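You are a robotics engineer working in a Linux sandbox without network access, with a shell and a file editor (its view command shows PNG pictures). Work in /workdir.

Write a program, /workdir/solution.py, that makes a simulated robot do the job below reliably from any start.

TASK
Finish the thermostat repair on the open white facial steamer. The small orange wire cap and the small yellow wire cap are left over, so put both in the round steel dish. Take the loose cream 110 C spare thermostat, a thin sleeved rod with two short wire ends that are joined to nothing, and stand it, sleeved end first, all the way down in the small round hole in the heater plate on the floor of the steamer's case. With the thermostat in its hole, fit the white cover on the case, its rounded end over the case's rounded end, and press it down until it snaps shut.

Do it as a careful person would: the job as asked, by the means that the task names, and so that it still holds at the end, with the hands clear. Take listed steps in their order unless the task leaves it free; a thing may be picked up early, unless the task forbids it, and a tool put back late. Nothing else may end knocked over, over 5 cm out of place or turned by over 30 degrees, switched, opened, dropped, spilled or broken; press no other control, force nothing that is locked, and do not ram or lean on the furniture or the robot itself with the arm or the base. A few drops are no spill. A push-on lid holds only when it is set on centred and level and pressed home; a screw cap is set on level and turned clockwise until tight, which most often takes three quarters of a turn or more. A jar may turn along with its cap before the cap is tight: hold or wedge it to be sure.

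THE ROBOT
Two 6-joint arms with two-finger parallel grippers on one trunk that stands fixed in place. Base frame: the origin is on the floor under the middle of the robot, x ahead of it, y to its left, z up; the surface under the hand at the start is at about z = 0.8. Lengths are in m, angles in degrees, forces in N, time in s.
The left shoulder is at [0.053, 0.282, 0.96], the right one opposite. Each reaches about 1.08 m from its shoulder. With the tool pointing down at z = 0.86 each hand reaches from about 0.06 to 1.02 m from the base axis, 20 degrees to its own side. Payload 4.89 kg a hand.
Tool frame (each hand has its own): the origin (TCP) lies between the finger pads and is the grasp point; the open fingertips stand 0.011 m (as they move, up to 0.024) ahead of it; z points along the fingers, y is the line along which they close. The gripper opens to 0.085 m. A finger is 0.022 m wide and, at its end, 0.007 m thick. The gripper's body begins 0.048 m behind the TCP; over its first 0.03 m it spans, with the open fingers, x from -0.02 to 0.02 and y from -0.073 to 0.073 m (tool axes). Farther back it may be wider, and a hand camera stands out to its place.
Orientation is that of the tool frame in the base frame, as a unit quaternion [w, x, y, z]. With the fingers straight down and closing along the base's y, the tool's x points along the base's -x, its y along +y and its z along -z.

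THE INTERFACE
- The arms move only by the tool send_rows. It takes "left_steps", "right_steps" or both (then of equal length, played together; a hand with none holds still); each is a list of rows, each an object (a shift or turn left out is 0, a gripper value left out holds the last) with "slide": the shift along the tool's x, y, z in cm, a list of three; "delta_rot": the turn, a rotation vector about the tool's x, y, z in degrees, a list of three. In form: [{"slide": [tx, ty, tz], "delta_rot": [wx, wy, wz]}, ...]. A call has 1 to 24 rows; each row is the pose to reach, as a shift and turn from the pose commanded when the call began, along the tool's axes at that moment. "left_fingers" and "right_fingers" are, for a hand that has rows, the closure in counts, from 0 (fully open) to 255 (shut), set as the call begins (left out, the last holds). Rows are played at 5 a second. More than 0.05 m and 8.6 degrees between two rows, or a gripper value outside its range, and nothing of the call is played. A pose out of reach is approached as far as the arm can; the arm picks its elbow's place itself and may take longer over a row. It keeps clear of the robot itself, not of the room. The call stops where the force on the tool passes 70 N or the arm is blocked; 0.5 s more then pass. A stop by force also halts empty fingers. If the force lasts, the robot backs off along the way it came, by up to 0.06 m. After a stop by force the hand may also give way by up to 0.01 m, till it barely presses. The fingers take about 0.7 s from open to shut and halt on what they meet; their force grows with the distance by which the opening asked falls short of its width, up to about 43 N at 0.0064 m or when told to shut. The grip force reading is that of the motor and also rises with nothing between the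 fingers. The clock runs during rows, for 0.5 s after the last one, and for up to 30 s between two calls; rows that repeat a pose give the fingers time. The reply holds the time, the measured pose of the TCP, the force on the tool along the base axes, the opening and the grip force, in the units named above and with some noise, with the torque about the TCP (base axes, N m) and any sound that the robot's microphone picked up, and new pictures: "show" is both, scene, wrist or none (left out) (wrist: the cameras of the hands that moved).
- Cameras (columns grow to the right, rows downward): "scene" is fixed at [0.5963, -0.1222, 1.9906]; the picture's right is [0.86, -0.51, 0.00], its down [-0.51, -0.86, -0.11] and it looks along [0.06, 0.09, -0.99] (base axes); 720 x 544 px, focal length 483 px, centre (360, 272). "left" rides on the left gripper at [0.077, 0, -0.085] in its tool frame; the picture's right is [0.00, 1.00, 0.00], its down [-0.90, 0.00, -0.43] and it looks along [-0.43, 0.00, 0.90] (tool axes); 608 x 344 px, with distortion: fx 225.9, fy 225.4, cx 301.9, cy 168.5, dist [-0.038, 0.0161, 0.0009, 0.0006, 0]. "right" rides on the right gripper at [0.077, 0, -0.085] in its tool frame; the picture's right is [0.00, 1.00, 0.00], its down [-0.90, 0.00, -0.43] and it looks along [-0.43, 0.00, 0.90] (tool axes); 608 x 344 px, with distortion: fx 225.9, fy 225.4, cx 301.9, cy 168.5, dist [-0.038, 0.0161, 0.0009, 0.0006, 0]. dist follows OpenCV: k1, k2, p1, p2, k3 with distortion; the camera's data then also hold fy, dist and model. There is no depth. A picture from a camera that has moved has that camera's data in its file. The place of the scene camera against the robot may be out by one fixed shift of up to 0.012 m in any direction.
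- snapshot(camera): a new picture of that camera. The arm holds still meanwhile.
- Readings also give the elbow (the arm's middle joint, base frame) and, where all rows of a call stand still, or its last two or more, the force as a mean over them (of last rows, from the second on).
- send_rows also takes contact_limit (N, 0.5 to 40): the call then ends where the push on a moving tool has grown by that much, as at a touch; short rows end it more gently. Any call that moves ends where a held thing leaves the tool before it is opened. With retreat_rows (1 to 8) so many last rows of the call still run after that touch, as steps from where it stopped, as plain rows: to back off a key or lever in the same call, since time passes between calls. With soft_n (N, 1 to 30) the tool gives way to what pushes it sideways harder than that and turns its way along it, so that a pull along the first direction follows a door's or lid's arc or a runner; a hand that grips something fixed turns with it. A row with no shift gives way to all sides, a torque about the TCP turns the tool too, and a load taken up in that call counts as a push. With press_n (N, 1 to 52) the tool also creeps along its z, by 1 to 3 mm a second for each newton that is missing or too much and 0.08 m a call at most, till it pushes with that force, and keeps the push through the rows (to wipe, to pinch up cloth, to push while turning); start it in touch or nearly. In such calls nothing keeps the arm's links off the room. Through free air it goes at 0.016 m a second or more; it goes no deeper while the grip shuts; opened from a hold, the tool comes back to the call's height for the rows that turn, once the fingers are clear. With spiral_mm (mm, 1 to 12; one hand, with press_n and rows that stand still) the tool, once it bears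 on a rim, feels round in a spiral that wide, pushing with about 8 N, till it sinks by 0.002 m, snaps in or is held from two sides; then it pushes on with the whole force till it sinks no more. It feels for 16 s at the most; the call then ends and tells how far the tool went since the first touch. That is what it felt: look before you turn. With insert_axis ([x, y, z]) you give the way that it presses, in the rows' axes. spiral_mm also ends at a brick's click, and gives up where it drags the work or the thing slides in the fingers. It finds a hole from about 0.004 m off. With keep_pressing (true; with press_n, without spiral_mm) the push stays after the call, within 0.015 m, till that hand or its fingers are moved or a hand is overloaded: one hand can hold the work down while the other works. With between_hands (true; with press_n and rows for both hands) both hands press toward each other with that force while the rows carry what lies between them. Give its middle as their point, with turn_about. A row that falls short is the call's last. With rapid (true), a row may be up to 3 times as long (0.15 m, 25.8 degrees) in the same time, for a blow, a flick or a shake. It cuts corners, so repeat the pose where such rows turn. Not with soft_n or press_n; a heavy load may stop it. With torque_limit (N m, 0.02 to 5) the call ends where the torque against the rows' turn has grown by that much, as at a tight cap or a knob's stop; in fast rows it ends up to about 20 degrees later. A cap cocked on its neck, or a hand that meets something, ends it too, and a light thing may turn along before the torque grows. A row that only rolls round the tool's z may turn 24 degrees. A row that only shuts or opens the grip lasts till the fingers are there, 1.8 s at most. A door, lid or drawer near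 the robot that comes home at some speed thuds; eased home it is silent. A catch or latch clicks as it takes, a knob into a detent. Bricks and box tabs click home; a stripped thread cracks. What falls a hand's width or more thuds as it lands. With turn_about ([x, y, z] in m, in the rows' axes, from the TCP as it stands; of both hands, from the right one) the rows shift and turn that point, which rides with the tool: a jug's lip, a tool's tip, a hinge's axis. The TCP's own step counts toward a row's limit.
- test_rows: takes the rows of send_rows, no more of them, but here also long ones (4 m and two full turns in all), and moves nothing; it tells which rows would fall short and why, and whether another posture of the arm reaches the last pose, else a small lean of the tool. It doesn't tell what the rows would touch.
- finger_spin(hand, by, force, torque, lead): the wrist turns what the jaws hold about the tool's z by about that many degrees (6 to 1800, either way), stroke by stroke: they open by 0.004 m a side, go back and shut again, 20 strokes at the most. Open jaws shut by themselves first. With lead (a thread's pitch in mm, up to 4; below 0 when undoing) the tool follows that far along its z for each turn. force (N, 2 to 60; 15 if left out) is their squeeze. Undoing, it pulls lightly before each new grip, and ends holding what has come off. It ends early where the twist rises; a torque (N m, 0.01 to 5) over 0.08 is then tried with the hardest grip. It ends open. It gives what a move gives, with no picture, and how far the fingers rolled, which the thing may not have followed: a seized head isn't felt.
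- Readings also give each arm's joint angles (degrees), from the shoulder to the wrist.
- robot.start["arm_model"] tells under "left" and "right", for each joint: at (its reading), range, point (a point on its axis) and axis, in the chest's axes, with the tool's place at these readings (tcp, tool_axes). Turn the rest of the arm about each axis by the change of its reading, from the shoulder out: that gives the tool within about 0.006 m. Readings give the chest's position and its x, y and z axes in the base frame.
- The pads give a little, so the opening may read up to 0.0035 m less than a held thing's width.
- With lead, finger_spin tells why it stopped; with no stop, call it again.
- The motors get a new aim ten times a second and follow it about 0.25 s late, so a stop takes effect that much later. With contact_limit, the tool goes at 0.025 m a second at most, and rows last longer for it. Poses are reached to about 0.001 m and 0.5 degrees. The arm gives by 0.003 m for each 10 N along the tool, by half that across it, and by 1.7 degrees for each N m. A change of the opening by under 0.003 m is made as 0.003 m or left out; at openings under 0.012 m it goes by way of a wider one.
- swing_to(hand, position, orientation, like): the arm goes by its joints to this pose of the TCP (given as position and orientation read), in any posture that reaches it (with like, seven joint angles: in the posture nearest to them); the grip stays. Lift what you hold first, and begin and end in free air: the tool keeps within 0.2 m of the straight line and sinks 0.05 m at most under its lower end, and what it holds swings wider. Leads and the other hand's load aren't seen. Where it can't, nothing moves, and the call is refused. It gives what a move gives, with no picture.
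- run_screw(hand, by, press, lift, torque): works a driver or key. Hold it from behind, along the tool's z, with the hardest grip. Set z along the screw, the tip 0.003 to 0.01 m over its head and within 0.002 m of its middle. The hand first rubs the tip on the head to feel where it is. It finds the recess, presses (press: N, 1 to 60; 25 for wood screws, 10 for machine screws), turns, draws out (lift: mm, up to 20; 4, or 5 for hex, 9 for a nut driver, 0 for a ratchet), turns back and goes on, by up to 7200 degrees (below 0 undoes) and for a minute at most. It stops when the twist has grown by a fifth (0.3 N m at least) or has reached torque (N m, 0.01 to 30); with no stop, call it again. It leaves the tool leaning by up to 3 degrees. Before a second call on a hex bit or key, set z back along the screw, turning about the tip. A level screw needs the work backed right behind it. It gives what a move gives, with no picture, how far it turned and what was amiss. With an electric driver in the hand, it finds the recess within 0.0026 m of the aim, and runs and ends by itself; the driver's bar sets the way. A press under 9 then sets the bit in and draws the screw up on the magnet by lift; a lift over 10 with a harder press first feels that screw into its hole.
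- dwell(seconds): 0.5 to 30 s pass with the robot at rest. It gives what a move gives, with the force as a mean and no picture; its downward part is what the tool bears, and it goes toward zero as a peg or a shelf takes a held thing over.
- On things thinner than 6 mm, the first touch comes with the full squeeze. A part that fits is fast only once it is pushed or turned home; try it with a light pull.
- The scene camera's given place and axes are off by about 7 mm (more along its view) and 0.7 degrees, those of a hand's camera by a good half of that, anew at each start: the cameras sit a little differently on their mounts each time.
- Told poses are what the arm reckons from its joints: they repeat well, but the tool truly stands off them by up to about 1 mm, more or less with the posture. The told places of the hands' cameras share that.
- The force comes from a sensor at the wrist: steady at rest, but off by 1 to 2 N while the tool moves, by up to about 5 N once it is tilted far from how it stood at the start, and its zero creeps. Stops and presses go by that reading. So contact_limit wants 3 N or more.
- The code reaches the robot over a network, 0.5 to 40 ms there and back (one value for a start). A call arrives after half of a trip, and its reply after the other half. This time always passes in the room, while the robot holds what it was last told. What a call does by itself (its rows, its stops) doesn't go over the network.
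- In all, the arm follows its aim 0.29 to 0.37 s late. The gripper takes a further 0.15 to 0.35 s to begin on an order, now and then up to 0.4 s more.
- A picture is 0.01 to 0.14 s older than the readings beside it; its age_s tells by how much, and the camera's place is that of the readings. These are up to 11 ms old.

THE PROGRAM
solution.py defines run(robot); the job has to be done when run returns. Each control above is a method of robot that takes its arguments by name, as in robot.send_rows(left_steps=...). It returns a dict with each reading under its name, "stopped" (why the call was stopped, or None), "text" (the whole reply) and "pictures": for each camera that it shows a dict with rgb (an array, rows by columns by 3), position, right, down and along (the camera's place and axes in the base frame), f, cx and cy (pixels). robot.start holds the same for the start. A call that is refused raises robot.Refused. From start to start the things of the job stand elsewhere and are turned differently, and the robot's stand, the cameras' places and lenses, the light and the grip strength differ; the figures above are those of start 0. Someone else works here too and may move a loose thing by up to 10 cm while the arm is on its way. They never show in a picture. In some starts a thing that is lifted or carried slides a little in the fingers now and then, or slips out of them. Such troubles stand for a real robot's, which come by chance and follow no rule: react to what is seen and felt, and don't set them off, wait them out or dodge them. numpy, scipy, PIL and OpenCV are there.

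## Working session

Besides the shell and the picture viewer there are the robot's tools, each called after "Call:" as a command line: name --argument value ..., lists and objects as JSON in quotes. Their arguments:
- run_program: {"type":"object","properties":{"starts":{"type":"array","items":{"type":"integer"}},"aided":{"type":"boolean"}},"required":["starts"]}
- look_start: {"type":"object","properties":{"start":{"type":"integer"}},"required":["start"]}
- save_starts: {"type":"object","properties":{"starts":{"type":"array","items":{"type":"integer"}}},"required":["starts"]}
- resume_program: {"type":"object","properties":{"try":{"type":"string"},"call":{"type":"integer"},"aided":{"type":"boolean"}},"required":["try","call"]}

Start 0 reads:
clock: 0.0
left_position: [0.4948, 0.2643, 1.0772]
left_orientation: [-0.001, 0.0, 1.0, 0.0]
left_ft_force: [0.0, 0.0, 0.0]
left_wrist_torque: [0.0, 0.0, 0.0]
left_gripper_width: 0.0853
left_grasp_force: 0.1
left_joint angles: [2.8, -6.1, 0.0, 105.4, 99.2, 90.0, 2.8]
left_elbow: [0.0148, 0.4149, 1.3829]
right_position: [0.5204, -0.2082, 1.1108]
right_orientation: [0.0, 0.0, 1.0, 0.001]
right_ft_force: [0.0, 0.0, 0.0]
right_wrist_torque: [0.0, 0.0, 0.0]
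right_gripper_width: 0.0853
right_grasp_force: 0.2
right_joint angles: [9.3, -0.3, 0.0, 95.0, 94.7, 89.9, 9.4]
right_elbow: [0.0569, -0.413, 1.385]
chest position: [-0.0001, -0.0001, 0.96]
chest axes: [[1.0, -0.0002, 0.0], [0.0002, 1.0, 0.0], [0.0, 0.0, 1.0]]
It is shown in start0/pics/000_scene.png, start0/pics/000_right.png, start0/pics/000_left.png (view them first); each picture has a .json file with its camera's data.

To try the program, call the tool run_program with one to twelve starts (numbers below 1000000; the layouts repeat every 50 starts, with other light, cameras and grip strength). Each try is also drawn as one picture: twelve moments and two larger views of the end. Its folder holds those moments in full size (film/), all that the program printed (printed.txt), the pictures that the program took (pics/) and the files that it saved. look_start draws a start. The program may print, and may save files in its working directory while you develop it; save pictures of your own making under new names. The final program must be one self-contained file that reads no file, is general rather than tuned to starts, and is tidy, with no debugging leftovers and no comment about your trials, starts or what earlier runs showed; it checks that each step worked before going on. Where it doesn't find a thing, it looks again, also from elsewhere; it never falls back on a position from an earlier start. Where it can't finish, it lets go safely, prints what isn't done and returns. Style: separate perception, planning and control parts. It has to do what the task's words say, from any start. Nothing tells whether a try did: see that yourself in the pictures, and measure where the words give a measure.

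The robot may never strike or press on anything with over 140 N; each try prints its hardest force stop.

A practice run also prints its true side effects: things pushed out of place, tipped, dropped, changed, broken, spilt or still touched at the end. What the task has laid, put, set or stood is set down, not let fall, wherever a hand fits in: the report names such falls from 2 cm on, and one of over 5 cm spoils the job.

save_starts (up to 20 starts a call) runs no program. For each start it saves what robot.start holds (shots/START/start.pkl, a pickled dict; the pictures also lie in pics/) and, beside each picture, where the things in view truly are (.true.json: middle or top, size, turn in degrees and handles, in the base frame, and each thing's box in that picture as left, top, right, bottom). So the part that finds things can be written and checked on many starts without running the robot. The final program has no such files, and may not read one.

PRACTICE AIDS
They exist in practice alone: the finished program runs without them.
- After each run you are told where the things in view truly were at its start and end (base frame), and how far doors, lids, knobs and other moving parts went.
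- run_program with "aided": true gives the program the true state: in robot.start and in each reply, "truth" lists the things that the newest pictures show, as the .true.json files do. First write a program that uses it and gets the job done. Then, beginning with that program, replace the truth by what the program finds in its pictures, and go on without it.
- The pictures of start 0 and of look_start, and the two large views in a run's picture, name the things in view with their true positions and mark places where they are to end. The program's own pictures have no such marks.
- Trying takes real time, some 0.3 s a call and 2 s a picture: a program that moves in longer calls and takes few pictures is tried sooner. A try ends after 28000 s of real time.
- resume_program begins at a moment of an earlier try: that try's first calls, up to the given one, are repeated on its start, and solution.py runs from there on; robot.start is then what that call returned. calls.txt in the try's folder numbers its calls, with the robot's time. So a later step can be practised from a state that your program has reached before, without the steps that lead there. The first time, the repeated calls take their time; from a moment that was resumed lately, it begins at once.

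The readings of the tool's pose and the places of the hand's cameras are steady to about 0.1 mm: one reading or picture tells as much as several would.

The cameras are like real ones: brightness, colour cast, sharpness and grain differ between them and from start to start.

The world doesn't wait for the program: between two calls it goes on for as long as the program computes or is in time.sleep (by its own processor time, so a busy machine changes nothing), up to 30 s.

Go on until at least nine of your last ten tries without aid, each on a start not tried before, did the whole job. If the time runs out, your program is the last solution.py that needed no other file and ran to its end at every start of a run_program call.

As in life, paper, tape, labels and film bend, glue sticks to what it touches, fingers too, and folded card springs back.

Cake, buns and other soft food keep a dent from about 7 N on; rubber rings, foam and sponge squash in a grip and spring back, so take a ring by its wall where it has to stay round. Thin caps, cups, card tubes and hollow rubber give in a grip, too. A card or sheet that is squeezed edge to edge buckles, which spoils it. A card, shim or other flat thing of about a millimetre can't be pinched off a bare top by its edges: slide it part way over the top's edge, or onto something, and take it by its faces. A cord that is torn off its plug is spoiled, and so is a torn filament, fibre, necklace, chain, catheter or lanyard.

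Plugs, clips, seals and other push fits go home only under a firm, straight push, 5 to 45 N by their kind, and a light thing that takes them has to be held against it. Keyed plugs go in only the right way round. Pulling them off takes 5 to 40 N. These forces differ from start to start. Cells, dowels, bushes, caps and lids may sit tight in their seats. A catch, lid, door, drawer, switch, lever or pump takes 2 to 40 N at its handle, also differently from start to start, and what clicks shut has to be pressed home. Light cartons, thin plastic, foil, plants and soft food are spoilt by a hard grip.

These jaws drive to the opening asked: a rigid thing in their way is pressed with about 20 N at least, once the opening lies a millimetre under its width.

```bash
cd /workdir; ls -laR . | head -50; cat start0/pics/*.json; nproc; free -g; python3 -c "import cv2, scipy, numpy; print(cv2.__version__, scipy.__version__, numpy.__version__)"; pip list 2>/dev/null
```

```text
.:
total 16
drwxr-xr-x  4 agent agent 4096 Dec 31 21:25 .
drwxr-xr-x 22 root  root  4096 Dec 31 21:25 ..
drwxr-xr-x  2 agent agent 4096 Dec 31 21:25 pics
drwxr-xr-x  3 agent agent 4096 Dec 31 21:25 start0

./pics:
total 8
drwxr-xr-x 2 agent agent 4096 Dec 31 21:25 .
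drwxr-xr-x 4 agent agent 4096 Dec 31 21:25 ..

./start0:
total 12
drwxr-xr-x 3 agent agent 4096 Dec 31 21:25 .
drwxr-xr-x 4 agent agent 4096 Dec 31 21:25 ..
drwxr-xr-x 2 agent agent 4096 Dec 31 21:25 pics

./start0/pics:
total 1220
drwxr-xr-x 2 agent agent   4096 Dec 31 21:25 .
drwxr-xr-x 3 agent agent   4096 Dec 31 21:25 ..
-rw-r--r-- 1 agent agent    272 Jan  1  1970 000_left.json
-rw-r--r-- 1 agent agent 331920 Jan  1  1970 000_left.png
-rw-r--r-- 1 agent agent    270 Jan  1  1970 000_right.json
-rw-r--r-- 1 agent agent 314364 Jan  1  1970 000_right.png
-rw-r--r-- 1 agent agent    198 Jan  1  1970 000_scene.json
-rw-r--r-- 1 agent agent 576815 Jan  1  1970 000_scene.png
{"position": [0.4176, 0.2642, 1.1618], "right": [-0.0007, 1.0, -0.0005], "down": [0.903, 0.0009, 0.4297], "along": [0.4297, -0.0002, -0.903], "f": 225.9, "cx": 301.9, "cy": 168.5, "fy": 225.4, "dist": [-0.038, 0.0161, 0.0009, 0.0006, 0], "model": "radial", "age_s": 0.019}{"position": [0.4434, -0.208, 1.1952], "right": [0.0004, 1.0, 0.0014], "down": [0.9025, -0.001, 0.4306], "along": [0.4306, 0.0011, -0.9025], "f": 225.9, "cx": 301.9, "cy": 168.5, "fy": 225.4, "dist": [-0.038, 0.0161, 0.0009, 0.0006, 0], "model": "radial", "age_s": 0.02}{"position": [0.5963, -0.1222, 1.9906], "right": [0.8609, -0.5088, 0.0], "down": [-0.5057, -0.8557, -0.1097], "along": [0.0558, 0.0944, -0.994], "f": 483.1, "cx": 360.0, "cy": 272.0, "age_s": 0.027}2
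               total        used        free      shared  buff/cache   available
Mem:               3           0           3           0           0           3
Swap:              0           0           0
4.12.0 1.16.1 2.3.5
```

View /workdir/start0/pics/000_scene.png

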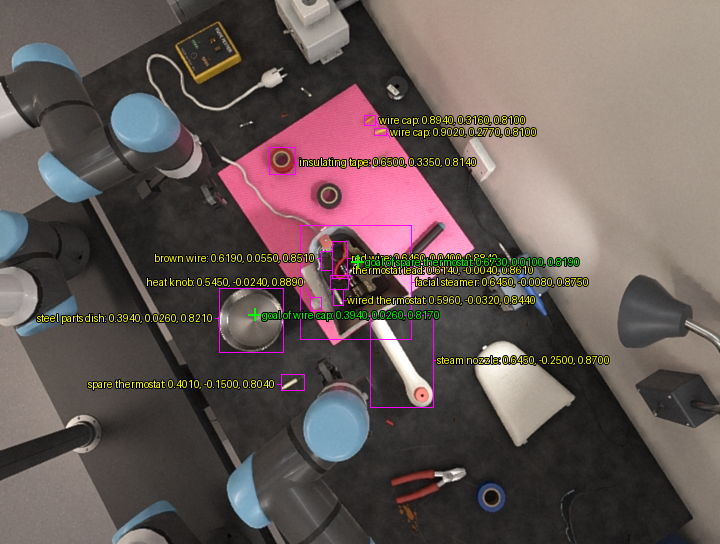

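View /workdir/start0/pics/000_right.png

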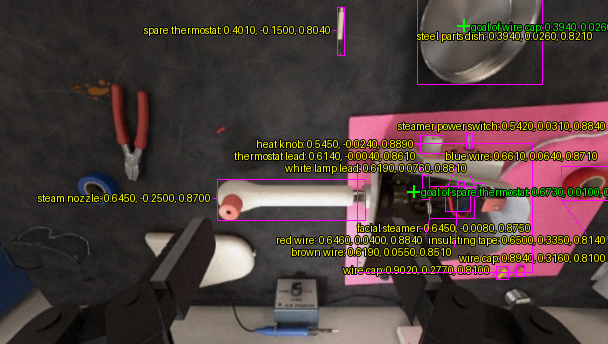

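View /workdir/start0/pics/000_left.png

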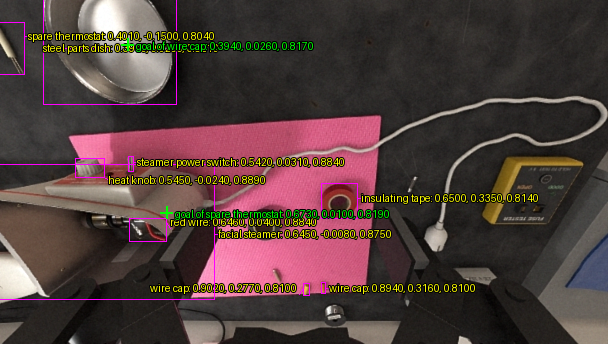

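Call:
save_starts --starts '[0,1,2,3,4,5,6,7,8,9,10,11,12,13,14,15,16,17,18,19]'

```text
shots/0: start.pkl, pics/000_scene.true.json, pics/000_right.true.json, pics/000_left.true.json
shots/1: start.pkl, pics/000_scene.true.json, pics/000_right.true.json, pics/000_left.true.json
shots/2: start.pkl, pics/000_scene.true.json, pics/000_right.true.json, pics/000_left.true.json
shots/3: start.pkl, pics/000_scene.true.json, pics/000_right.true.json, pics/000_left.true.json
shots/4: start.pkl, pics/000_scene.true.json, pics/000_right.true.json, pics/000_left.true.json
shots/5: start.pkl, pics/000_scene.true.json, pics/000_right.true.json, pics/000_left.true.json
shots/6: start.pkl, pics/000_scene.true.json, pics/000_right.true.json, pics/000_left.true.json
shots/7: start.pkl, pics/000_scene.true.json, pics/000_right.true.json, pics/000_left.true.json
shots/8: start.pkl, pics/000_scene.true.json, pics/000_right.true.json, pics/000_left.true.json
shots/9: start.pkl, pics/000_scene.true.json, pics/000_right.true.json, pics/000_left.true.json
shots/10: start.pkl, pics/000_scene.true.json, pics/000_right.true.json, pics/000_left.true.json
shots/11: start.pkl, pics/000_scene.true.json, pics/000_right.true.json, pics/000_left.true.json
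shots/12: start.pkl, pics/000_scene.true.json, pics/000_right.true.json, pics/000_left.true.json
shots/13: start.pkl, pics/000_scene.true.json, pics/000_right.true.json, pics/000_left.true.json
shots/14: start.pkl, pics/000_scene.true.json, pics/000_right.true.json, pics/000_left.true.json
shots/15: start.pkl, pics/000_scene.true.json, pics/000_right.true.json, pics/000_left.true.json
shots/16: start.pkl, pics/000_scene.true.json, pics/000_right.true.json, pics/000_left.true.json
shots/17: start.pkl, pics/000_scene.true.json, pics/000_right.true.json, pics/000_left.true.json
shots/18: start.pkl, pics/000_scene.true.json, pics/000_right.true.json, pics/000_left.true.json
shots/19: start.pkl, pics/000_scene.true.json, pics/000_right.true.json, pics/000_left.true.json
```

```bash
cd /workdir; ls shots shots/0 shots/0/pics; cat shots/0/pics/000_scene.true.json; echo; python3 -c "
import pickle
d=pickle.load(open('shots/0/start.pkl','rb'))
for k,v in d.items():
    if k=='pictures':
        for c,p in v.items(): print(c,{a:(b if a!='rgb' else b.shape) for a,b in p.items()})
    else: print(k,':',v)
"
```

```text
shots:
0
1
10
11
12
13
14
15
16
17
18
19
2
3
4
5
6
7
8
9

shots/0:
pics
start.pkl

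shots/0/pics:
000_left.json
000_left.png
000_left.true.json
000_right.json
000_right.png
000_right.true.json
000_scene.json
000_scene.png
000_scene.true.json
{"time_s": 0.0, "things": [{"name": "wire cap", "centre": [0.894, 0.316, 0.81], "size": [0.01, 0.01, 0.032], "yaw": 96.0, "tilt": 90, "foot_top_z": [0.805, 0.815], "box": [364, 115, 375, 125]}, {"name": "steel parts dish", "centre": [0.394, 0.026, 0.821], "size": [0.15, 0.146, 0.042], "yaw": -82.0, "tilt": 0, "foot_top_z": [0.8, 0.842], "box": [219, 288, 283, 352]}, {"name": "wire cap", "centre": [0.902, 0.277, 0.81], "size": [0.01, 0.01, 0.032], "yaw": 79.0, "tilt": 90, "foot_top_z": [0.805, 0.815], "box": [374, 128, 386, 135]}, {"name": "spare thermostat", "centre": [0.401, -0.15, 0.804], "size": [0.007, 0.007, 0.062], "yaw": 90.0, "tilt": 90, "foot_top_z": [0.8, 0.807], "box": [281, 374, 304, 390]}, {"name": "heater hole", "top": [0.673, 0.01, 0.819], "size": [0.01, 0.01], "yaw": -90.0}, {"name": "facial steamer", "centre": [0.645, -0.008, 0.875], "size": [0.224, 0.181, 0.14], "yaw": -90.0, "tilt": 0, "foot_top_z": [0.805, 0.945], "box": [300, 225, 411, 339]}, {"name": "steam nozzle", "centre": [0.645, -0.25, 0.87], "handles": [[0.645, -0.316, 0.903]], "moves": "turns", "axis": [0.0, -1.0, 0.0], "pivot": [0.645, -0.19, 0.867], "now": 0.0, "shut_open": [0.0, 90.0], "box": [370, 315, 433, 407]}, {"name": "heat knob", "centre": [0.545, -0.024, 0.889], "moves": "turns", "axis": [1.0, 0.0, 0.0], "pivot": [0.554, -0.024, 0.889], "now": 35.0, "shut_open": [-35.0, 35.0], "box": [310, 297, 321, 310]}, {"name": "white lamp lead", "centre": [0.619, 0.076, 0.881], "corners": [[0.627, 0.075, 0.895], [0.626, 0.083, 0.86], [0.612, 0.074, 0.885], [0.615, 0.071, 0.893]], "top_z": 0.897}, {"name": "steamer power switch", "centre":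 [0.542, 0.031, 0.884], "handles": [[0.538, 0.031, 0.882]], "moves": "turns", "axis": [0.0, 1.0, 0.0], "pivot": [0.553, 0.031, 0.889], "now": -25.0, "shut_open": [-25.0, 25.0]}, {"name": "insulating tape", "centre": [0.65, 0.335, 0.814], "size": [0.062, 0.062, 0.019], "yaw": 50.0, "tilt": 0, "foot_top_z": [0.805, 0.824], "box": [269, 147, 295, 174]}, {"name": "wired thermostat", "centre": [0.596, -0.032, 0.844], "size": [0.007, 0.007, 0.04], "yaw": 177.0, "tilt": 90, "foot_top_z": [0.84, 0.847], "box": [333, 289, 343, 305]}, {"name": "blue wire", "centre": [0.661, 0.064, 0.871], "corners": [[0.673, 0.042, 0.866], [0.644, 0.077, 0.863], [0.642, 0.076, 0.859], [0.673, 0.042, 0.866]], "top_z": 0.877}, {"name": "brown wire", "centre": [0.619, 0.055, 0.851], "corners": [[0.637, 0.063, 0.86], [0.61, 0.065, 0.85], [0.608, 0.054, 0.842], [0.616, 0.03, 0.842]], "top_z": 0.863, "box": [321, 251, 332, 270]}, {"name": "red wire", "centre": [0.646, 0.04, 0.884], "corners": [[0.668, 0.064, 0.887], [0.642, 0.083, 0.859], [0.619, 0.004, 0.883], [0.64, -0.001, 0.882]], "top_z": 0.896, "box": [332, 241, 347, 278]}, {"name": "thermostat lead", "centre": [0.614, -0.004, 0.861], "corners": [[0.641, -0.004, 0.882], [0.641, -0.004, 0.882], [0.601, 0.007, 0.845], [0.599, -0.012, 0.844]], "top_z": 0.883, "box": [330, 275, 348, 289]}]}
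stopped : None
text : clock: 0.0
left_position: [0.4948, 0.2643, 1.0772]
left_orientation: [-0.001, 0.0, 1.0, 0.0]
left_ft_force: [0.0, 0.0, 0.0]
left_wrist_torque: [0.0, 0.0, 0.0]
left_gripper_width: 0.0853
left_grasp_force: 0.1
left_joint angles: [2.8, -6.1, 0.0, 105.4, 99.2, 90.0, 2.8]
left_elbow: [0.0148, 0.4149, 1.3829]
right_position: [0.5204, -0.2082, 1.1108]
right_orientation: [0.0, 0.0, 1.0, 0.001]
right_ft_force: [0.0, 0.0, 0.0]
right_wrist_torque: [0.0, 0.0, 0.0]
right_gripper_width: 0.0853
right_grasp_force: 0.2
right_joint angles: [9.3, -0.3, 0.0, 95.0, 94.7, 89.9, 9.4]
right_elbow: [0.0569, -0.413, 1.385]
chest position: [-0.0001, -0.0001, 0.96]
chest axes: [[1.0, -0.0002, 0.0], [0.0002, 1.0, 0.0], [0.0, 0.0, 1.0]]
clock : 0.0
left_position : [0.4948, 0.2643, 1.0772]
left_orientation : [-0.001, 0.0, 1.0, 0.0]
left_ft_force : [0.0, 0.0, 0.0]
left_wrist_torque : [0.0, 0.0, 0.0]
left_gripper_width : 0.0853
left_grasp_force : 0.1
left_joint angles : [2.8, -6.1, 0.0, 105.4, 99.2, 90.0, 2.8]
left_elbow : [0.0148, 0.4149, 1.3829]
right_position : [0.5204, -0.2082, 1.1108]
right_orientation : [0.0, 0.0, 1.0, 0.001]
right_ft_force : [0.0, 0.0, 0.0]
right_wrist_torque : [0.0, 0.0, 0.0]
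right_gripper_width : 0.0853
right_grasp_force : 0.2
right_joint angles : [9.3, -0.3, 0.0, 95.0, 94.7, 89.9, 9.4]
right_elbow : [0.0569, -0.413, 1.385]
chest position : [-0.0001, -0.0001, 0.96]
chest axes : [[1.0, -0.0002, 0.0], [0.0002, 1.0, 0.0], [0.0, 0.0, 1.0]]
scene {'position': array([ 0.5963, -0.1222,  1.9906]), 'right': array([ 0.8609, -0.5088,  0.    ]), 'down': array([-0.5057, -0.8557, -0.1097]), 'along': array([ 0.0558,  0.0944, -0.994 ]), 'f': 483.1, 'cx': 360.0, 'cy': 272.0, 'age_s': 0.027, 'rgb': (544, 720, 3)}
right {'position': array([ 0.4434, -0.208 ,  1.1952]), 'right': array([4.0e-04, 1.0e+00, 1.4e-03]), 'down': array([ 0.9025, -0.001 ,  0.4306]), 'along': array([ 0.4306,  0.0011, -0.9025]), 'f': 225.9, 'cx': 301.9, 'cy': 168.5, 'fy': 225.4, 'dist': array([-0.038 ,  0.0161,  0.0009,  0.0006,  0.    ]), 'model': 'radial', 'age_s': 0.02, 'rgb': (344, 608, 3)}
left {'position': array([0.4176, 0.2642, 1.1618]), 'right': array([-7.e-04,  1.e+00, -5.e-04]), 'down': array([9.030e-01, 9.000e-04, 4.297e-01]), 'along': array([ 4.297e-01, -2.000e-04, -9.030e-01]), 'f': 225.9, 'cx': 301.9, 'cy': 168.5, 'fy': 225.4, 'dist': array([-0.038 ,  0.0161,  0.0009,  0.0006,  0.    ]), 'model': 'radial', 'age_s': 0.019, 'rgb': (344, 608, 3)}
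arm_model : {'left': {'at': [2.8, -6.08, 0.0, 105.37, 99.23, 89.97, 2.82], 'range': [[-170.0, 170.0], [-95.0, 112.0], [0.0, 0.0], [2.0, 164.0], [-66.0, 273.0], [-170.0, 170.0], [-175.0, 175.0]], 'point': [[0.06, 0.42, 0.0], [0.0533, 0.2822, 0.0], [0.0533, 0.2822, 0.0], [0.0147, 0.4152, 0.4226], [0.4011, 0.3963, 0.3593], [0.3949, 0.2694, 0.3593], [0.4946, 0.2645, 0.2593]], 'axis': [[0.0, 0.0, -1.0], [0.0489, 0.9988, 0.0], [0.0, 0.0, 0.0], [0.0489, 0.9988, 0.0], [-0.0489, -0.9988, 0.0], [0.9988, -0.0489, -0.0009], [0.0009, 0.0004, 1.0]], 'slides': [False, False, False, False, False, False, False], 'tcp': [0.4945, 0.2645, 0.1172], 'tool_axes': [[-1.0, -0.0003, 0.0009], [-0.0003, 1.0, -0.0004], [-0.0009, -0.0004, -1.0]]}, 'right': {'at': [9.34, -0.28, 0.0, 94.98, 94.73, 89.92, 9.37], 'range': [[-170.0, 170.0], [-95.0, 112.0], [0.0, 0.0], [2.0, 164.0], [-66.0, 273.0], [-170.0, 170.0], [-175.0, 175.0]], 'point': [[0.06, -0.42, 0.0], [0.0376, -0.2838, 0.0], [0.0376, -0.2838, 0.0], [0.0568, -0.4134, 0.425], [0.4423, -0.35, 0.3928], [0.4217, -0.2247, 0.3928], [0.5204, -0.2083, 0.2929]], 'axis': [[0.0, 0.0, 1.0], [-0.1623, 0.9867, 0.0], [0.0, 0.0, 0.0], [-0.1623, 0.9867, 0.0], [0.1623, -0.9867, 0.0], [-0.9867, -0.1623, -0.0004], [0.0002, 0.0015, -1.0]], 'slides': [False, False, False, False, False, False, False], 'tcp': [0.5204, -0.2081, 0.1508], 'tool_axes': [[-1.0, 0.0005, -0.0002], [0.0005, 1.0, 0.0015], [0.0002, 0.0015, -1.0]]}}
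```

Call:
save_starts --starts '[20,21,22,23,24,25,26,27,28,29,30,31,32,33,34,35,36,37,38,39]'

```text
shots/20: start.pkl, pics/000_scene.true.json, pics/000_right.true.json, pics/000_left.true.json
shots/21: start.pkl, pics/000_scene.true.json, pics/000_right.true.json, pics/000_left.true.json
shots/22: start.pkl, pics/000_scene.true.json, pics/000_right.true.json, pics/000_left.true.json
shots/23: start.pkl, pics/000_scene.true.json, pics/000_right.true.json, pics/000_left.true.json
shots/24: start.pkl, pics/000_scene.true.json, pics/000_right.true.json, pics/000_left.true.json
shots/25: start.pkl, pics/000_scene.true.json, pics/000_right.true.json, pics/000_left.true.json
shots/26: start.pkl, pics/000_scene.true.json, pics/000_right.true.json, pics/000_left.true.json
shots/27: start.pkl, pics/000_scene.true.json, pics/000_right.true.json, pics/000_left.true.json
shots/28: start.pkl, pics/000_scene.true.json, pics/000_right.true.json, pics/000_left.true.json
shots/29: start.pkl, pics/000_scene.true.json, pics/000_right.true.json, pics/000_left.true.json
shots/30: start.pkl, pics/000_scene.true.json, pics/000_right.true.json, pics/000_left.true.json
shots/31: start.pkl, pics/000_scene.true.json, pics/000_right.true.json, pics/000_left.true.json
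shots/32: start.pkl, pics/000_scene.true.json, pics/000_right.true.json, pics/000_left.true.json
shots/33: start.pkl, pics/000_scene.true.json, pics/000_right.true.json, pics/000_left.true.json
shots/34: start.pkl, pics/000_scene.true.json, pics/000_right.true.json, pics/000_left.true.json
shots/35: start.pkl, pics/000_scene.true.json, pics/000_right.true.json, pics/000_left.true.json
shots/36: start.pkl, pics/000_scene.true.json, pics/000_right.true.json, pics/000_left.true.json
shots/37: start.pkl, pics/000_scene.true.json, pics/000_right.true.json, pics/000_left.true.json
shots/38: start.pkl, pics/000_scene.true.json, pics/000_right.true.json, pics/000_left.true.json
shots/39: start.pkl, pics/000_scene.true.json, pics/000_right.true.json, pics/000_left.true.json
```

Call:
save_starts --starts '[40,41,42,43,44,45,46,47,48,49]'

```text
shots/40: start.pkl, pics/000_scene.true.json, pics/000_right.true.json, pics/000_left.true.json
shots/41: start.pkl, pics/000_scene.true.json, pics/000_right.true.json, pics/000_left.true.json
shots/42: start.pkl, pics/000_scene.true.json, pics/000_right.true.json, pics/000_left.true.json
shots/43: start.pkl, pics/000_scene.true.json, pics/000_right.true.json, pics/000_left.true.json
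shots/44: start.pkl, pics/000_scene.true.json, pics/000_right.true.json, pics/000_left.true.json
shots/45: start.pkl, pics/000_scene.true.json, pics/000_right.true.json, pics/000_left.true.json
shots/46: start.pkl, pics/000_scene.true.json, pics/000_right.true.json, pics/000_left.true.json
shots/47: start.pkl, pics/000_scene.true.json, pics/000_right.true.json, pics/000_left.true.json
shots/48: start.pkl, pics/000_scene.true.json, pics/000_right.true.json, pics/000_left.true.json
shots/49: start.pkl, pics/000_scene.true.json, pics/000_right.true.json, pics/000_left.true.json
```

```bash
cd /workdir; mkdir -p dev view; cat > dev/mont.py <<'E'
import sys,cv2,numpy as np
def mont(ims,cols,out):
    h=max(i.shape[0] for i in ims); w=max(i.shape[1] for i in ims)
    rows=(len(ims)+cols-1)//cols
    M=np.zeros((rows*h,cols*w,3),np.uint8)
    for k,i in enumerate(ims):
        M[(k//cols)*h:(k//cols)*h+i.shape[0],(k%cols)*w:(k%cols)*w+i.shape[1]]=i
    cv2.imwrite(out,M)
if __name__=='__main__':
    mont([cv2.imread(p) for p in sys.argv[3:]],int(sys.argv[2]),sys.argv[1])
E
python3 dev/mont.py view/m0.png 2 shots/{0,1,2,3}/pics/000_scene.png
python3 dev/mont.py view/m1.png 2 shots/{4,5,6,7}/pics/000_scene.png
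python3 - <<'E'
import json,pickle
for s in range(40):
    T={}
    for c in ['scene','left','right']:
        for t in json.load(open(f'shots/{s}/pics/000_{c}.true.json'))['things']:
            T[(t['name'],tuple(t.get('centre',t.get('top',[]))))]=t
    if s<2: print(sorted(set(k[0] for k in T)))
    o=f'{s}: '
    for n in ['facial steamer','heater hole','spare thermostat','steel parts dish','wire cap','cover']:
        for k,t in T.items():
            if n in k[0]: o+=f"{n[-5:]} {list(k[1])} {t.get('yaw')} | "
    print(o)
E
```

```text
['blue wire', 'brown wire', 'facial steamer', 'heat knob', 'heater hole', 'insulating tape', 'red wire', 'spare thermostat', 'steam nozzle', 'steamer power switch', 'steel parts dish', 'thermostat lead', 'white lamp lead', 'wire cap', 'wired thermostat']
0: eamer [0.645, -0.008, 0.875] -90.0 |  hole [0.673, 0.01, 0.819] -90.0 | ostat [0.401, -0.15, 0.804] 90.0 |  dish [0.394, 0.026, 0.821] -82.0 | e cap [0.894, 0.316, 0.81] 96.0 | e cap [0.902, 0.277, 0.81] 79.0 | 
['brown wire splice', 'facial steamer', 'fuse test button', 'heat knob', 'heater hole', 'red wire', 'red wire splice', 'spare thermostat', 'steam nozzle', 'steamer power switch', 'steel parts dish', 'thermostat lead', 'wire cap', 'wired thermostat']
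1: eamer [0.645, -0.008, 0.875] -90.0 |  hole [0.673, 0.01, 0.819] -90.0 | ostat [0.401, -0.15, 0.804] 90.0 |  dish [0.292, 0.234, 0.821] -7.0 | e cap [0.894, 0.316, 0.81] 96.0 | e cap [0.902, 0.277, 0.81] 79.0 | 
2: eamer [0.645, -0.008, 0.875] -90.0 |  hole [0.673, 0.01, 0.819] -90.0 | ostat [0.401, -0.15, 0.804] 90.0 |  dish [0.349, 0.051, 0.821] 96.0 | e cap [0.894, 0.316, 0.81] 96.0 | e cap [0.902, 0.277, 0.81] 79.0 | 
3: eamer [0.645, -0.058, 0.875] -90.0 |  hole [0.673, -0.04, 0.819] -90.0 | ostat [0.401, -0.2, 0.804] 90.0 |  dish [0.261, 0.147, 0.821] 4.0 | e cap [0.894, 0.266, 0.81] 96.0 | e cap [0.902, 0.227, 0.81] 79.0 | 
4: eamer [0.645, 0.092, 0.875] -90.0 |  hole [0.673, 0.11, 0.819] -90.0 | ostat [0.401, -0.05, 0.804] 90.0 |  dish [0.341, 0.13, 0.821] 152.0 | e cap [0.894, 0.416, 0.81] 96.0 | e cap [0.902, 0.377, 0.81] 79.0 | 
5: eamer [0.645, 0.042, 0.875] -90.0 |  hole [0.673, 0.06, 0.819] -90.0 | ostat [0.401, -0.1, 0.804] 90.0 |  dish [0.289, 0.328, 0.821] -160.0 | e cap [0.894, 0.366, 0.81] 96.0 | e cap [0.902, 0.327, 0.81] 79.0 | 
6: eamer [0.645, -0.007, 0.875] -90.0 |  hole [0.673, 0.01, 0.819] -90.0 | ostat [0.401, -0.15, 0.804] 90.0 |  dish [0.343, 0.065, 0.821] 101.0 | e cap [0.894, 0.317, 0.81] 96.0 | e cap [0.902, 0.277, 0.81] 79.0 | 
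7: eamer [0.645, -0.007, 0.875] -90.0 |  hole [0.673, 0.01, 0.819] -90.0 | ostat [0.401, -0.15, 0.804] 90.0 |  dish [0.294, 0.169, 0.821] 167.0 | e cap [0.894, 0.317, 0.81] 96.0 | e cap [0.902, 0.277, 0.81] 79.0 | 
8: eamer [0.645, -0.007, 0.875] -90.0 |  hole [0.673, 0.01, 0.819] -90.0 | ostat [0.401, -0.15, 0.804] 90.0 |  dish [0.297, 0.054, 0.821] -36.0 | e cap [0.894, 0.317, 0.81] 96.0 | e cap [0.902, 0.277, 0.81] 79.0 | 
9: eamer [0.645, -0.008, 0.875] -90.0 |  hole [0.673, 0.01, 0.819] -90.0 | ostat [0.401, -0.15, 0.804] 90.0 |  dish [0.322, 0.059, 0.821] 137.0 | e cap [0.894, 0.316, 0.81] 96.0 | e cap [0.902, 0.277, 0.81] 79.0 | 
10: eamer [0.645, -0.008, 0.875] -90.0 |  hole [0.673, 0.01, 0.819] -90.0 | ostat [0.401, -0.15, 0.804] 90.0 |  dish [0.336, 0.283, 0.821] -67.0 | e cap [0.894, 0.316, 0.81] 96.0 | e cap [0.902, 0.277, 0.81] 79.0 | 
11: eamer [0.695, -0.058, 0.875] -90.0 |  hole [0.723, -0.04, 0.819] -90.0 | ostat [0.451, -0.2, 0.804] 90.0 |  dish [0.377, -0.012, 0.821] 23.0 | e cap [0.944, 0.266, 0.81] 96.0 | e cap [0.952, 0.227, 0.81] 79.0 | 
12: eamer [0.645, 0.042, 0.875] -90.0 |  hole [0.673, 0.06, 0.819] -90.0 | ostat [0.401, -0.1, 0.804] 90.0 |  dish [0.341, 0.254, 0.821] -75.0 | e cap [0.894, 0.366, 0.81] 96.0 | e cap [0.902, 0.327, 0.81] 79.0 | 
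13: eamer [0.645, -0.007, 0.875] -90.0 |  hole [0.673, 0.01, 0.819] -90.0 | ostat [0.401, -0.15, 0.804] 90.0 |  dish [0.316, 0.144, 0.821] 97.0 | e cap [0.894, 0.317, 0.81] 96.0 | e cap [0.902, 0.277, 0.81] 79.0 | 
14: eamer [0.645, 0.042, 0.875] -90.0 |  hole [0.673, 0.06, 0.819] -90.0 | ostat [0.401, -0.1, 0.804] 90.0 |  dish [0.289, 0.325, 0.821] 146.0 | e cap [0.894, 0.366, 0.81] 96.0 | e cap [0.902, 0.327, 0.81] 79.0 | 
15: eamer [0.645, -0.008, 0.875] -90.0 |  hole [0.673, 0.01, 0.819] -90.0 | ostat [0.401, -0.15, 0.804] 90.0 |  dish [0.3, 0.078, 0.821] -130.0 | e cap [0.894, 0.316, 0.81] 96.0 | e cap [0.902, 0.277, 0.81] 79.0 | 
16: eamer [0.695, -0.058, 0.875] -90.0 |  hole [0.723, -0.04, 0.819] -90.0 | ostat [0.451, -0.2, 0.804] 90.0 |  dish [0.319, 0.163, 0.821] 68.0 | e cap [0.944, 0.266, 0.81] 96.0 | e cap [0.952, 0.227, 0.81] 79.0 | 
17: eamer [0.645, -0.008, 0.875] -90.0 |  hole [0.673, 0.01, 0.819] -90.0 | ostat [0.401, -0.15, 0.804] 90.0 |  dish [0.291, 0.182, 0.821] 15.0 | e cap [0.894, 0.316, 0.81] 96.0 | e cap [0.902, 0.277, 0.81] 79.0 | 
18: eamer [0.645, 0.042, 0.875] -90.0 |  hole [0.673, 0.06, 0.819] -90.0 | ostat [0.401, -0.1, 0.804] 90.0 |  dish [0.316, 0.167, 0.821] -135.0 | e cap [0.894, 0.366, 0.81] 96.0 | e cap [0.902, 0.327, 0.81] 79.0 | 
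19: eamer [0.645, -0.058, 0.875] -90.0 | ostat [0.401, -0.2, 0.804] 90.0 |  dish [0.341, 0.065, 0.821] 90.0 | e cap [0.894, 0.266, 0.81] 96.0 | e cap [0.902, 0.227, 0.81] 79.0 | 
20: eamer [0.645, -0.007, 0.875] -90.0 |  hole [0.673, 0.01, 0.819] -90.0 | ostat [0.401, -0.15, 0.804] 90.0 |  dish [0.329, 0.144, 0.821] -31.0 | e cap [0.894, 0.317, 0.81] 96.0 | e cap [0.902, 0.277, 0.81] 79.0 | 
21: eamer [0.645, -0.007, 0.875] -90.0 | ostat [0.401, -0.15, 0.804] 90.0 |  dish [0.323, 0.255, 0.821] -92.0 | e cap [0.894, 0.317, 0.81] 96.0 | e cap [0.902, 0.277, 0.81] 79.0 | 
22: eamer [0.645, 0.042, 0.875] -90.0 |  hole [0.673, 0.06, 0.819] -90.0 | ostat [0.401, -0.1, 0.804] 90.0 |  dish [0.284, 0.264, 0.821] -80.0 | e cap [0.894, 0.366, 0.81] 96.0 | e cap [0.902, 0.327, 0.81] 79.0 | 
23: eamer [0.645, -0.008, 0.875] -90.0 |  hole [0.673, 0.01, 0.819] -90.0 | ostat [0.401, -0.15, 0.804] 90.0 |  dish [0.353, 0.061, 0.821] -32.0 | e cap [0.894, 0.316, 0.81] 96.0 | e cap [0.902, 0.277, 0.81] 79.0 | 
24: eamer [0.645, -0.008, 0.875] -90.0 |  hole [0.673, 0.01, 0.819] -90.0 | ostat [0.401, -0.15, 0.804] 90.0 |  dish [0.303, 0.131, 0.821] 118.0 | e cap [0.894, 0.316, 0.81] 96.0 | e cap [0.902, 0.277, 0.81] 79.0 | 
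25: eamer [0.645, -0.058, 0.875] -90.0 | ostat [0.401, -0.2, 0.804] 90.0 |  dish [0.271, 0.145, 0.821] -69.0 | e cap [0.894, 0.266, 0.81] 96.0 | e cap [0.902, 0.227, 0.81] 79.0 | 
26: eamer [0.645, -0.058, 0.875] -90.0 |  hole [0.673, -0.04, 0.819] -90.0 | ostat [0.401, -0.2, 0.804] 90.0 |  dish [0.27, 0.225, 0.821] -167.0 | e cap [0.894, 0.266, 0.81] 96.0 | e cap [0.902, 0.227, 0.81] 79.0 | 
27: eamer [0.645, -0.008, 0.875] -90.0 |  hole [0.673, 0.01, 0.819] -90.0 | ostat [0.401, -0.15, 0.804] 90.0 |  dish [0.313, 0.083, 0.821] 131.0 | e cap [0.894, 0.316, 0.81] 96.0 | e cap [0.902, 0.277, 0.81] 79.0 | 
28: eamer [0.645, -0.058, 0.875] -90.0 |  hole [0.673, -0.04, 0.819] -90.0 | ostat [0.401, -0.2, 0.804] 90.0 |  dish [0.319, 0.129, 0.821] 15.0 | e cap [0.894, 0.266, 0.81] 96.0 | e cap [0.902, 0.227, 0.81] 79.0 | 
29: eamer [0.645, 0.042, 0.875] -90.0 |  hole [0.673, 0.06, 0.819] -90.0 | ostat [0.401, -0.1, 0.804] 90.0 |  dish [0.37, 0.113, 0.821] -165.0 | e cap [0.894, 0.366, 0.81] 96.0 | e cap [0.902, 0.327, 0.81] 79.0 | 
30: eamer [0.645, -0.008, 0.875] -90.0 |  hole [0.673, 0.01, 0.819] -90.0 | ostat [0.401, -0.15, 0.804] 90.0 |  dish [0.333, 0.077, 0.821] -63.0 | e cap [0.894, 0.316, 0.81] 96.0 | e cap [0.902, 0.277, 0.81] 79.0 | 
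31: eamer [0.645, -0.058, 0.875] -90.0 | ostat [0.401, -0.2, 0.804] 90.0 |  dish [0.31, 0.146, 0.821] 60.0 | e cap [0.894, 0.266, 0.81] 96.0 | e cap [0.902, 0.227, 0.81] 79.0 | 
32: eamer [0.645, -0.008, 0.875] -90.0 |  hole [0.673, 0.01, 0.819] -90.0 | ostat [0.401, -0.15, 0.804] 90.0 |  dish [0.302, 0.117, 0.821] 121.0 | e cap [0.894, 0.316, 0.81] 96.0 | e cap [0.902, 0.277, 0.81] 79.0 | 
33: eamer [0.645, -0.008, 0.875] -90.0 |  hole [0.673, 0.01, 0.819] -90.0 | ostat [0.401, -0.15, 0.804] 90.0 |  dish [0.31, 0.212, 0.821] 169.0 | e cap [0.894, 0.316, 0.81] 96.0 | e cap [0.902, 0.277, 0.81] 79.0 | 
34: eamer [0.645, -0.058, 0.875] -90.0 |  hole [0.673, -0.04, 0.819] -90.0 | ostat [0.401, -0.2, 0.804] 90.0 |  dish [0.298, 0.208, 0.821] 49.0 | e cap [0.894, 0.266, 0.81] 96.0 | e cap [0.902, 0.227, 0.81] 79.0 | 
35: eamer [0.645, -0.008, 0.875] -90.0 |  hole [0.673, 0.01, 0.819] -90.0 | ostat [0.401, -0.15, 0.804] 90.0 |  dish [0.286, 0.072, 0.821] -17.0 | e cap [0.894, 0.316, 0.81] 96.0 | e cap [0.902, 0.277, 0.81] 79.0 | 
36: eamer [0.645, -0.008, 0.875] -90.0 |  hole [0.673, 0.01, 0.819] -90.0 | ostat [0.401, -0.15, 0.804] 90.0 |  dish [0.278, 0.289, 0.821] 9.0 | e cap [0.894, 0.316, 0.81] 96.0 | e cap [0.902, 0.277, 0.81] 79.0 | 
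37: eamer [0.695, -0.007, 0.875] -90.0 | ostat [0.451, -0.15, 0.804] 90.0 |  dish [0.414, 0.083, 0.821] -3.0 | e cap [0.944, 0.317, 0.81] 96.0 | e cap [0.952, 0.277, 0.81] 79.0 | 
38: eamer [0.645, 0.042, 0.875] -90.0 |  hole [0.673, 0.06, 0.819] -90.0 | ostat [0.401, -0.1, 0.804] 90.0 |  dish [0.279, 0.339, 0.821] -61.0 | e cap [0.894, 0.366, 0.81] 96.0 | e cap [0.902, 0.327, 0.81] 79.0 | 
39: eamer [0.645, -0.007, 0.875] -90.0 |  hole [0.673, 0.01, 0.819] -90.0 | ostat [0.401, -0.15, 0.804] 90.0 |  dish [0.289, 0.135, 0.821] -106.0 | e cap [0.894, 0.317, 0.81] 96.0 | e cap [0.902, 0.277, 0.81] 79.0 | 
```

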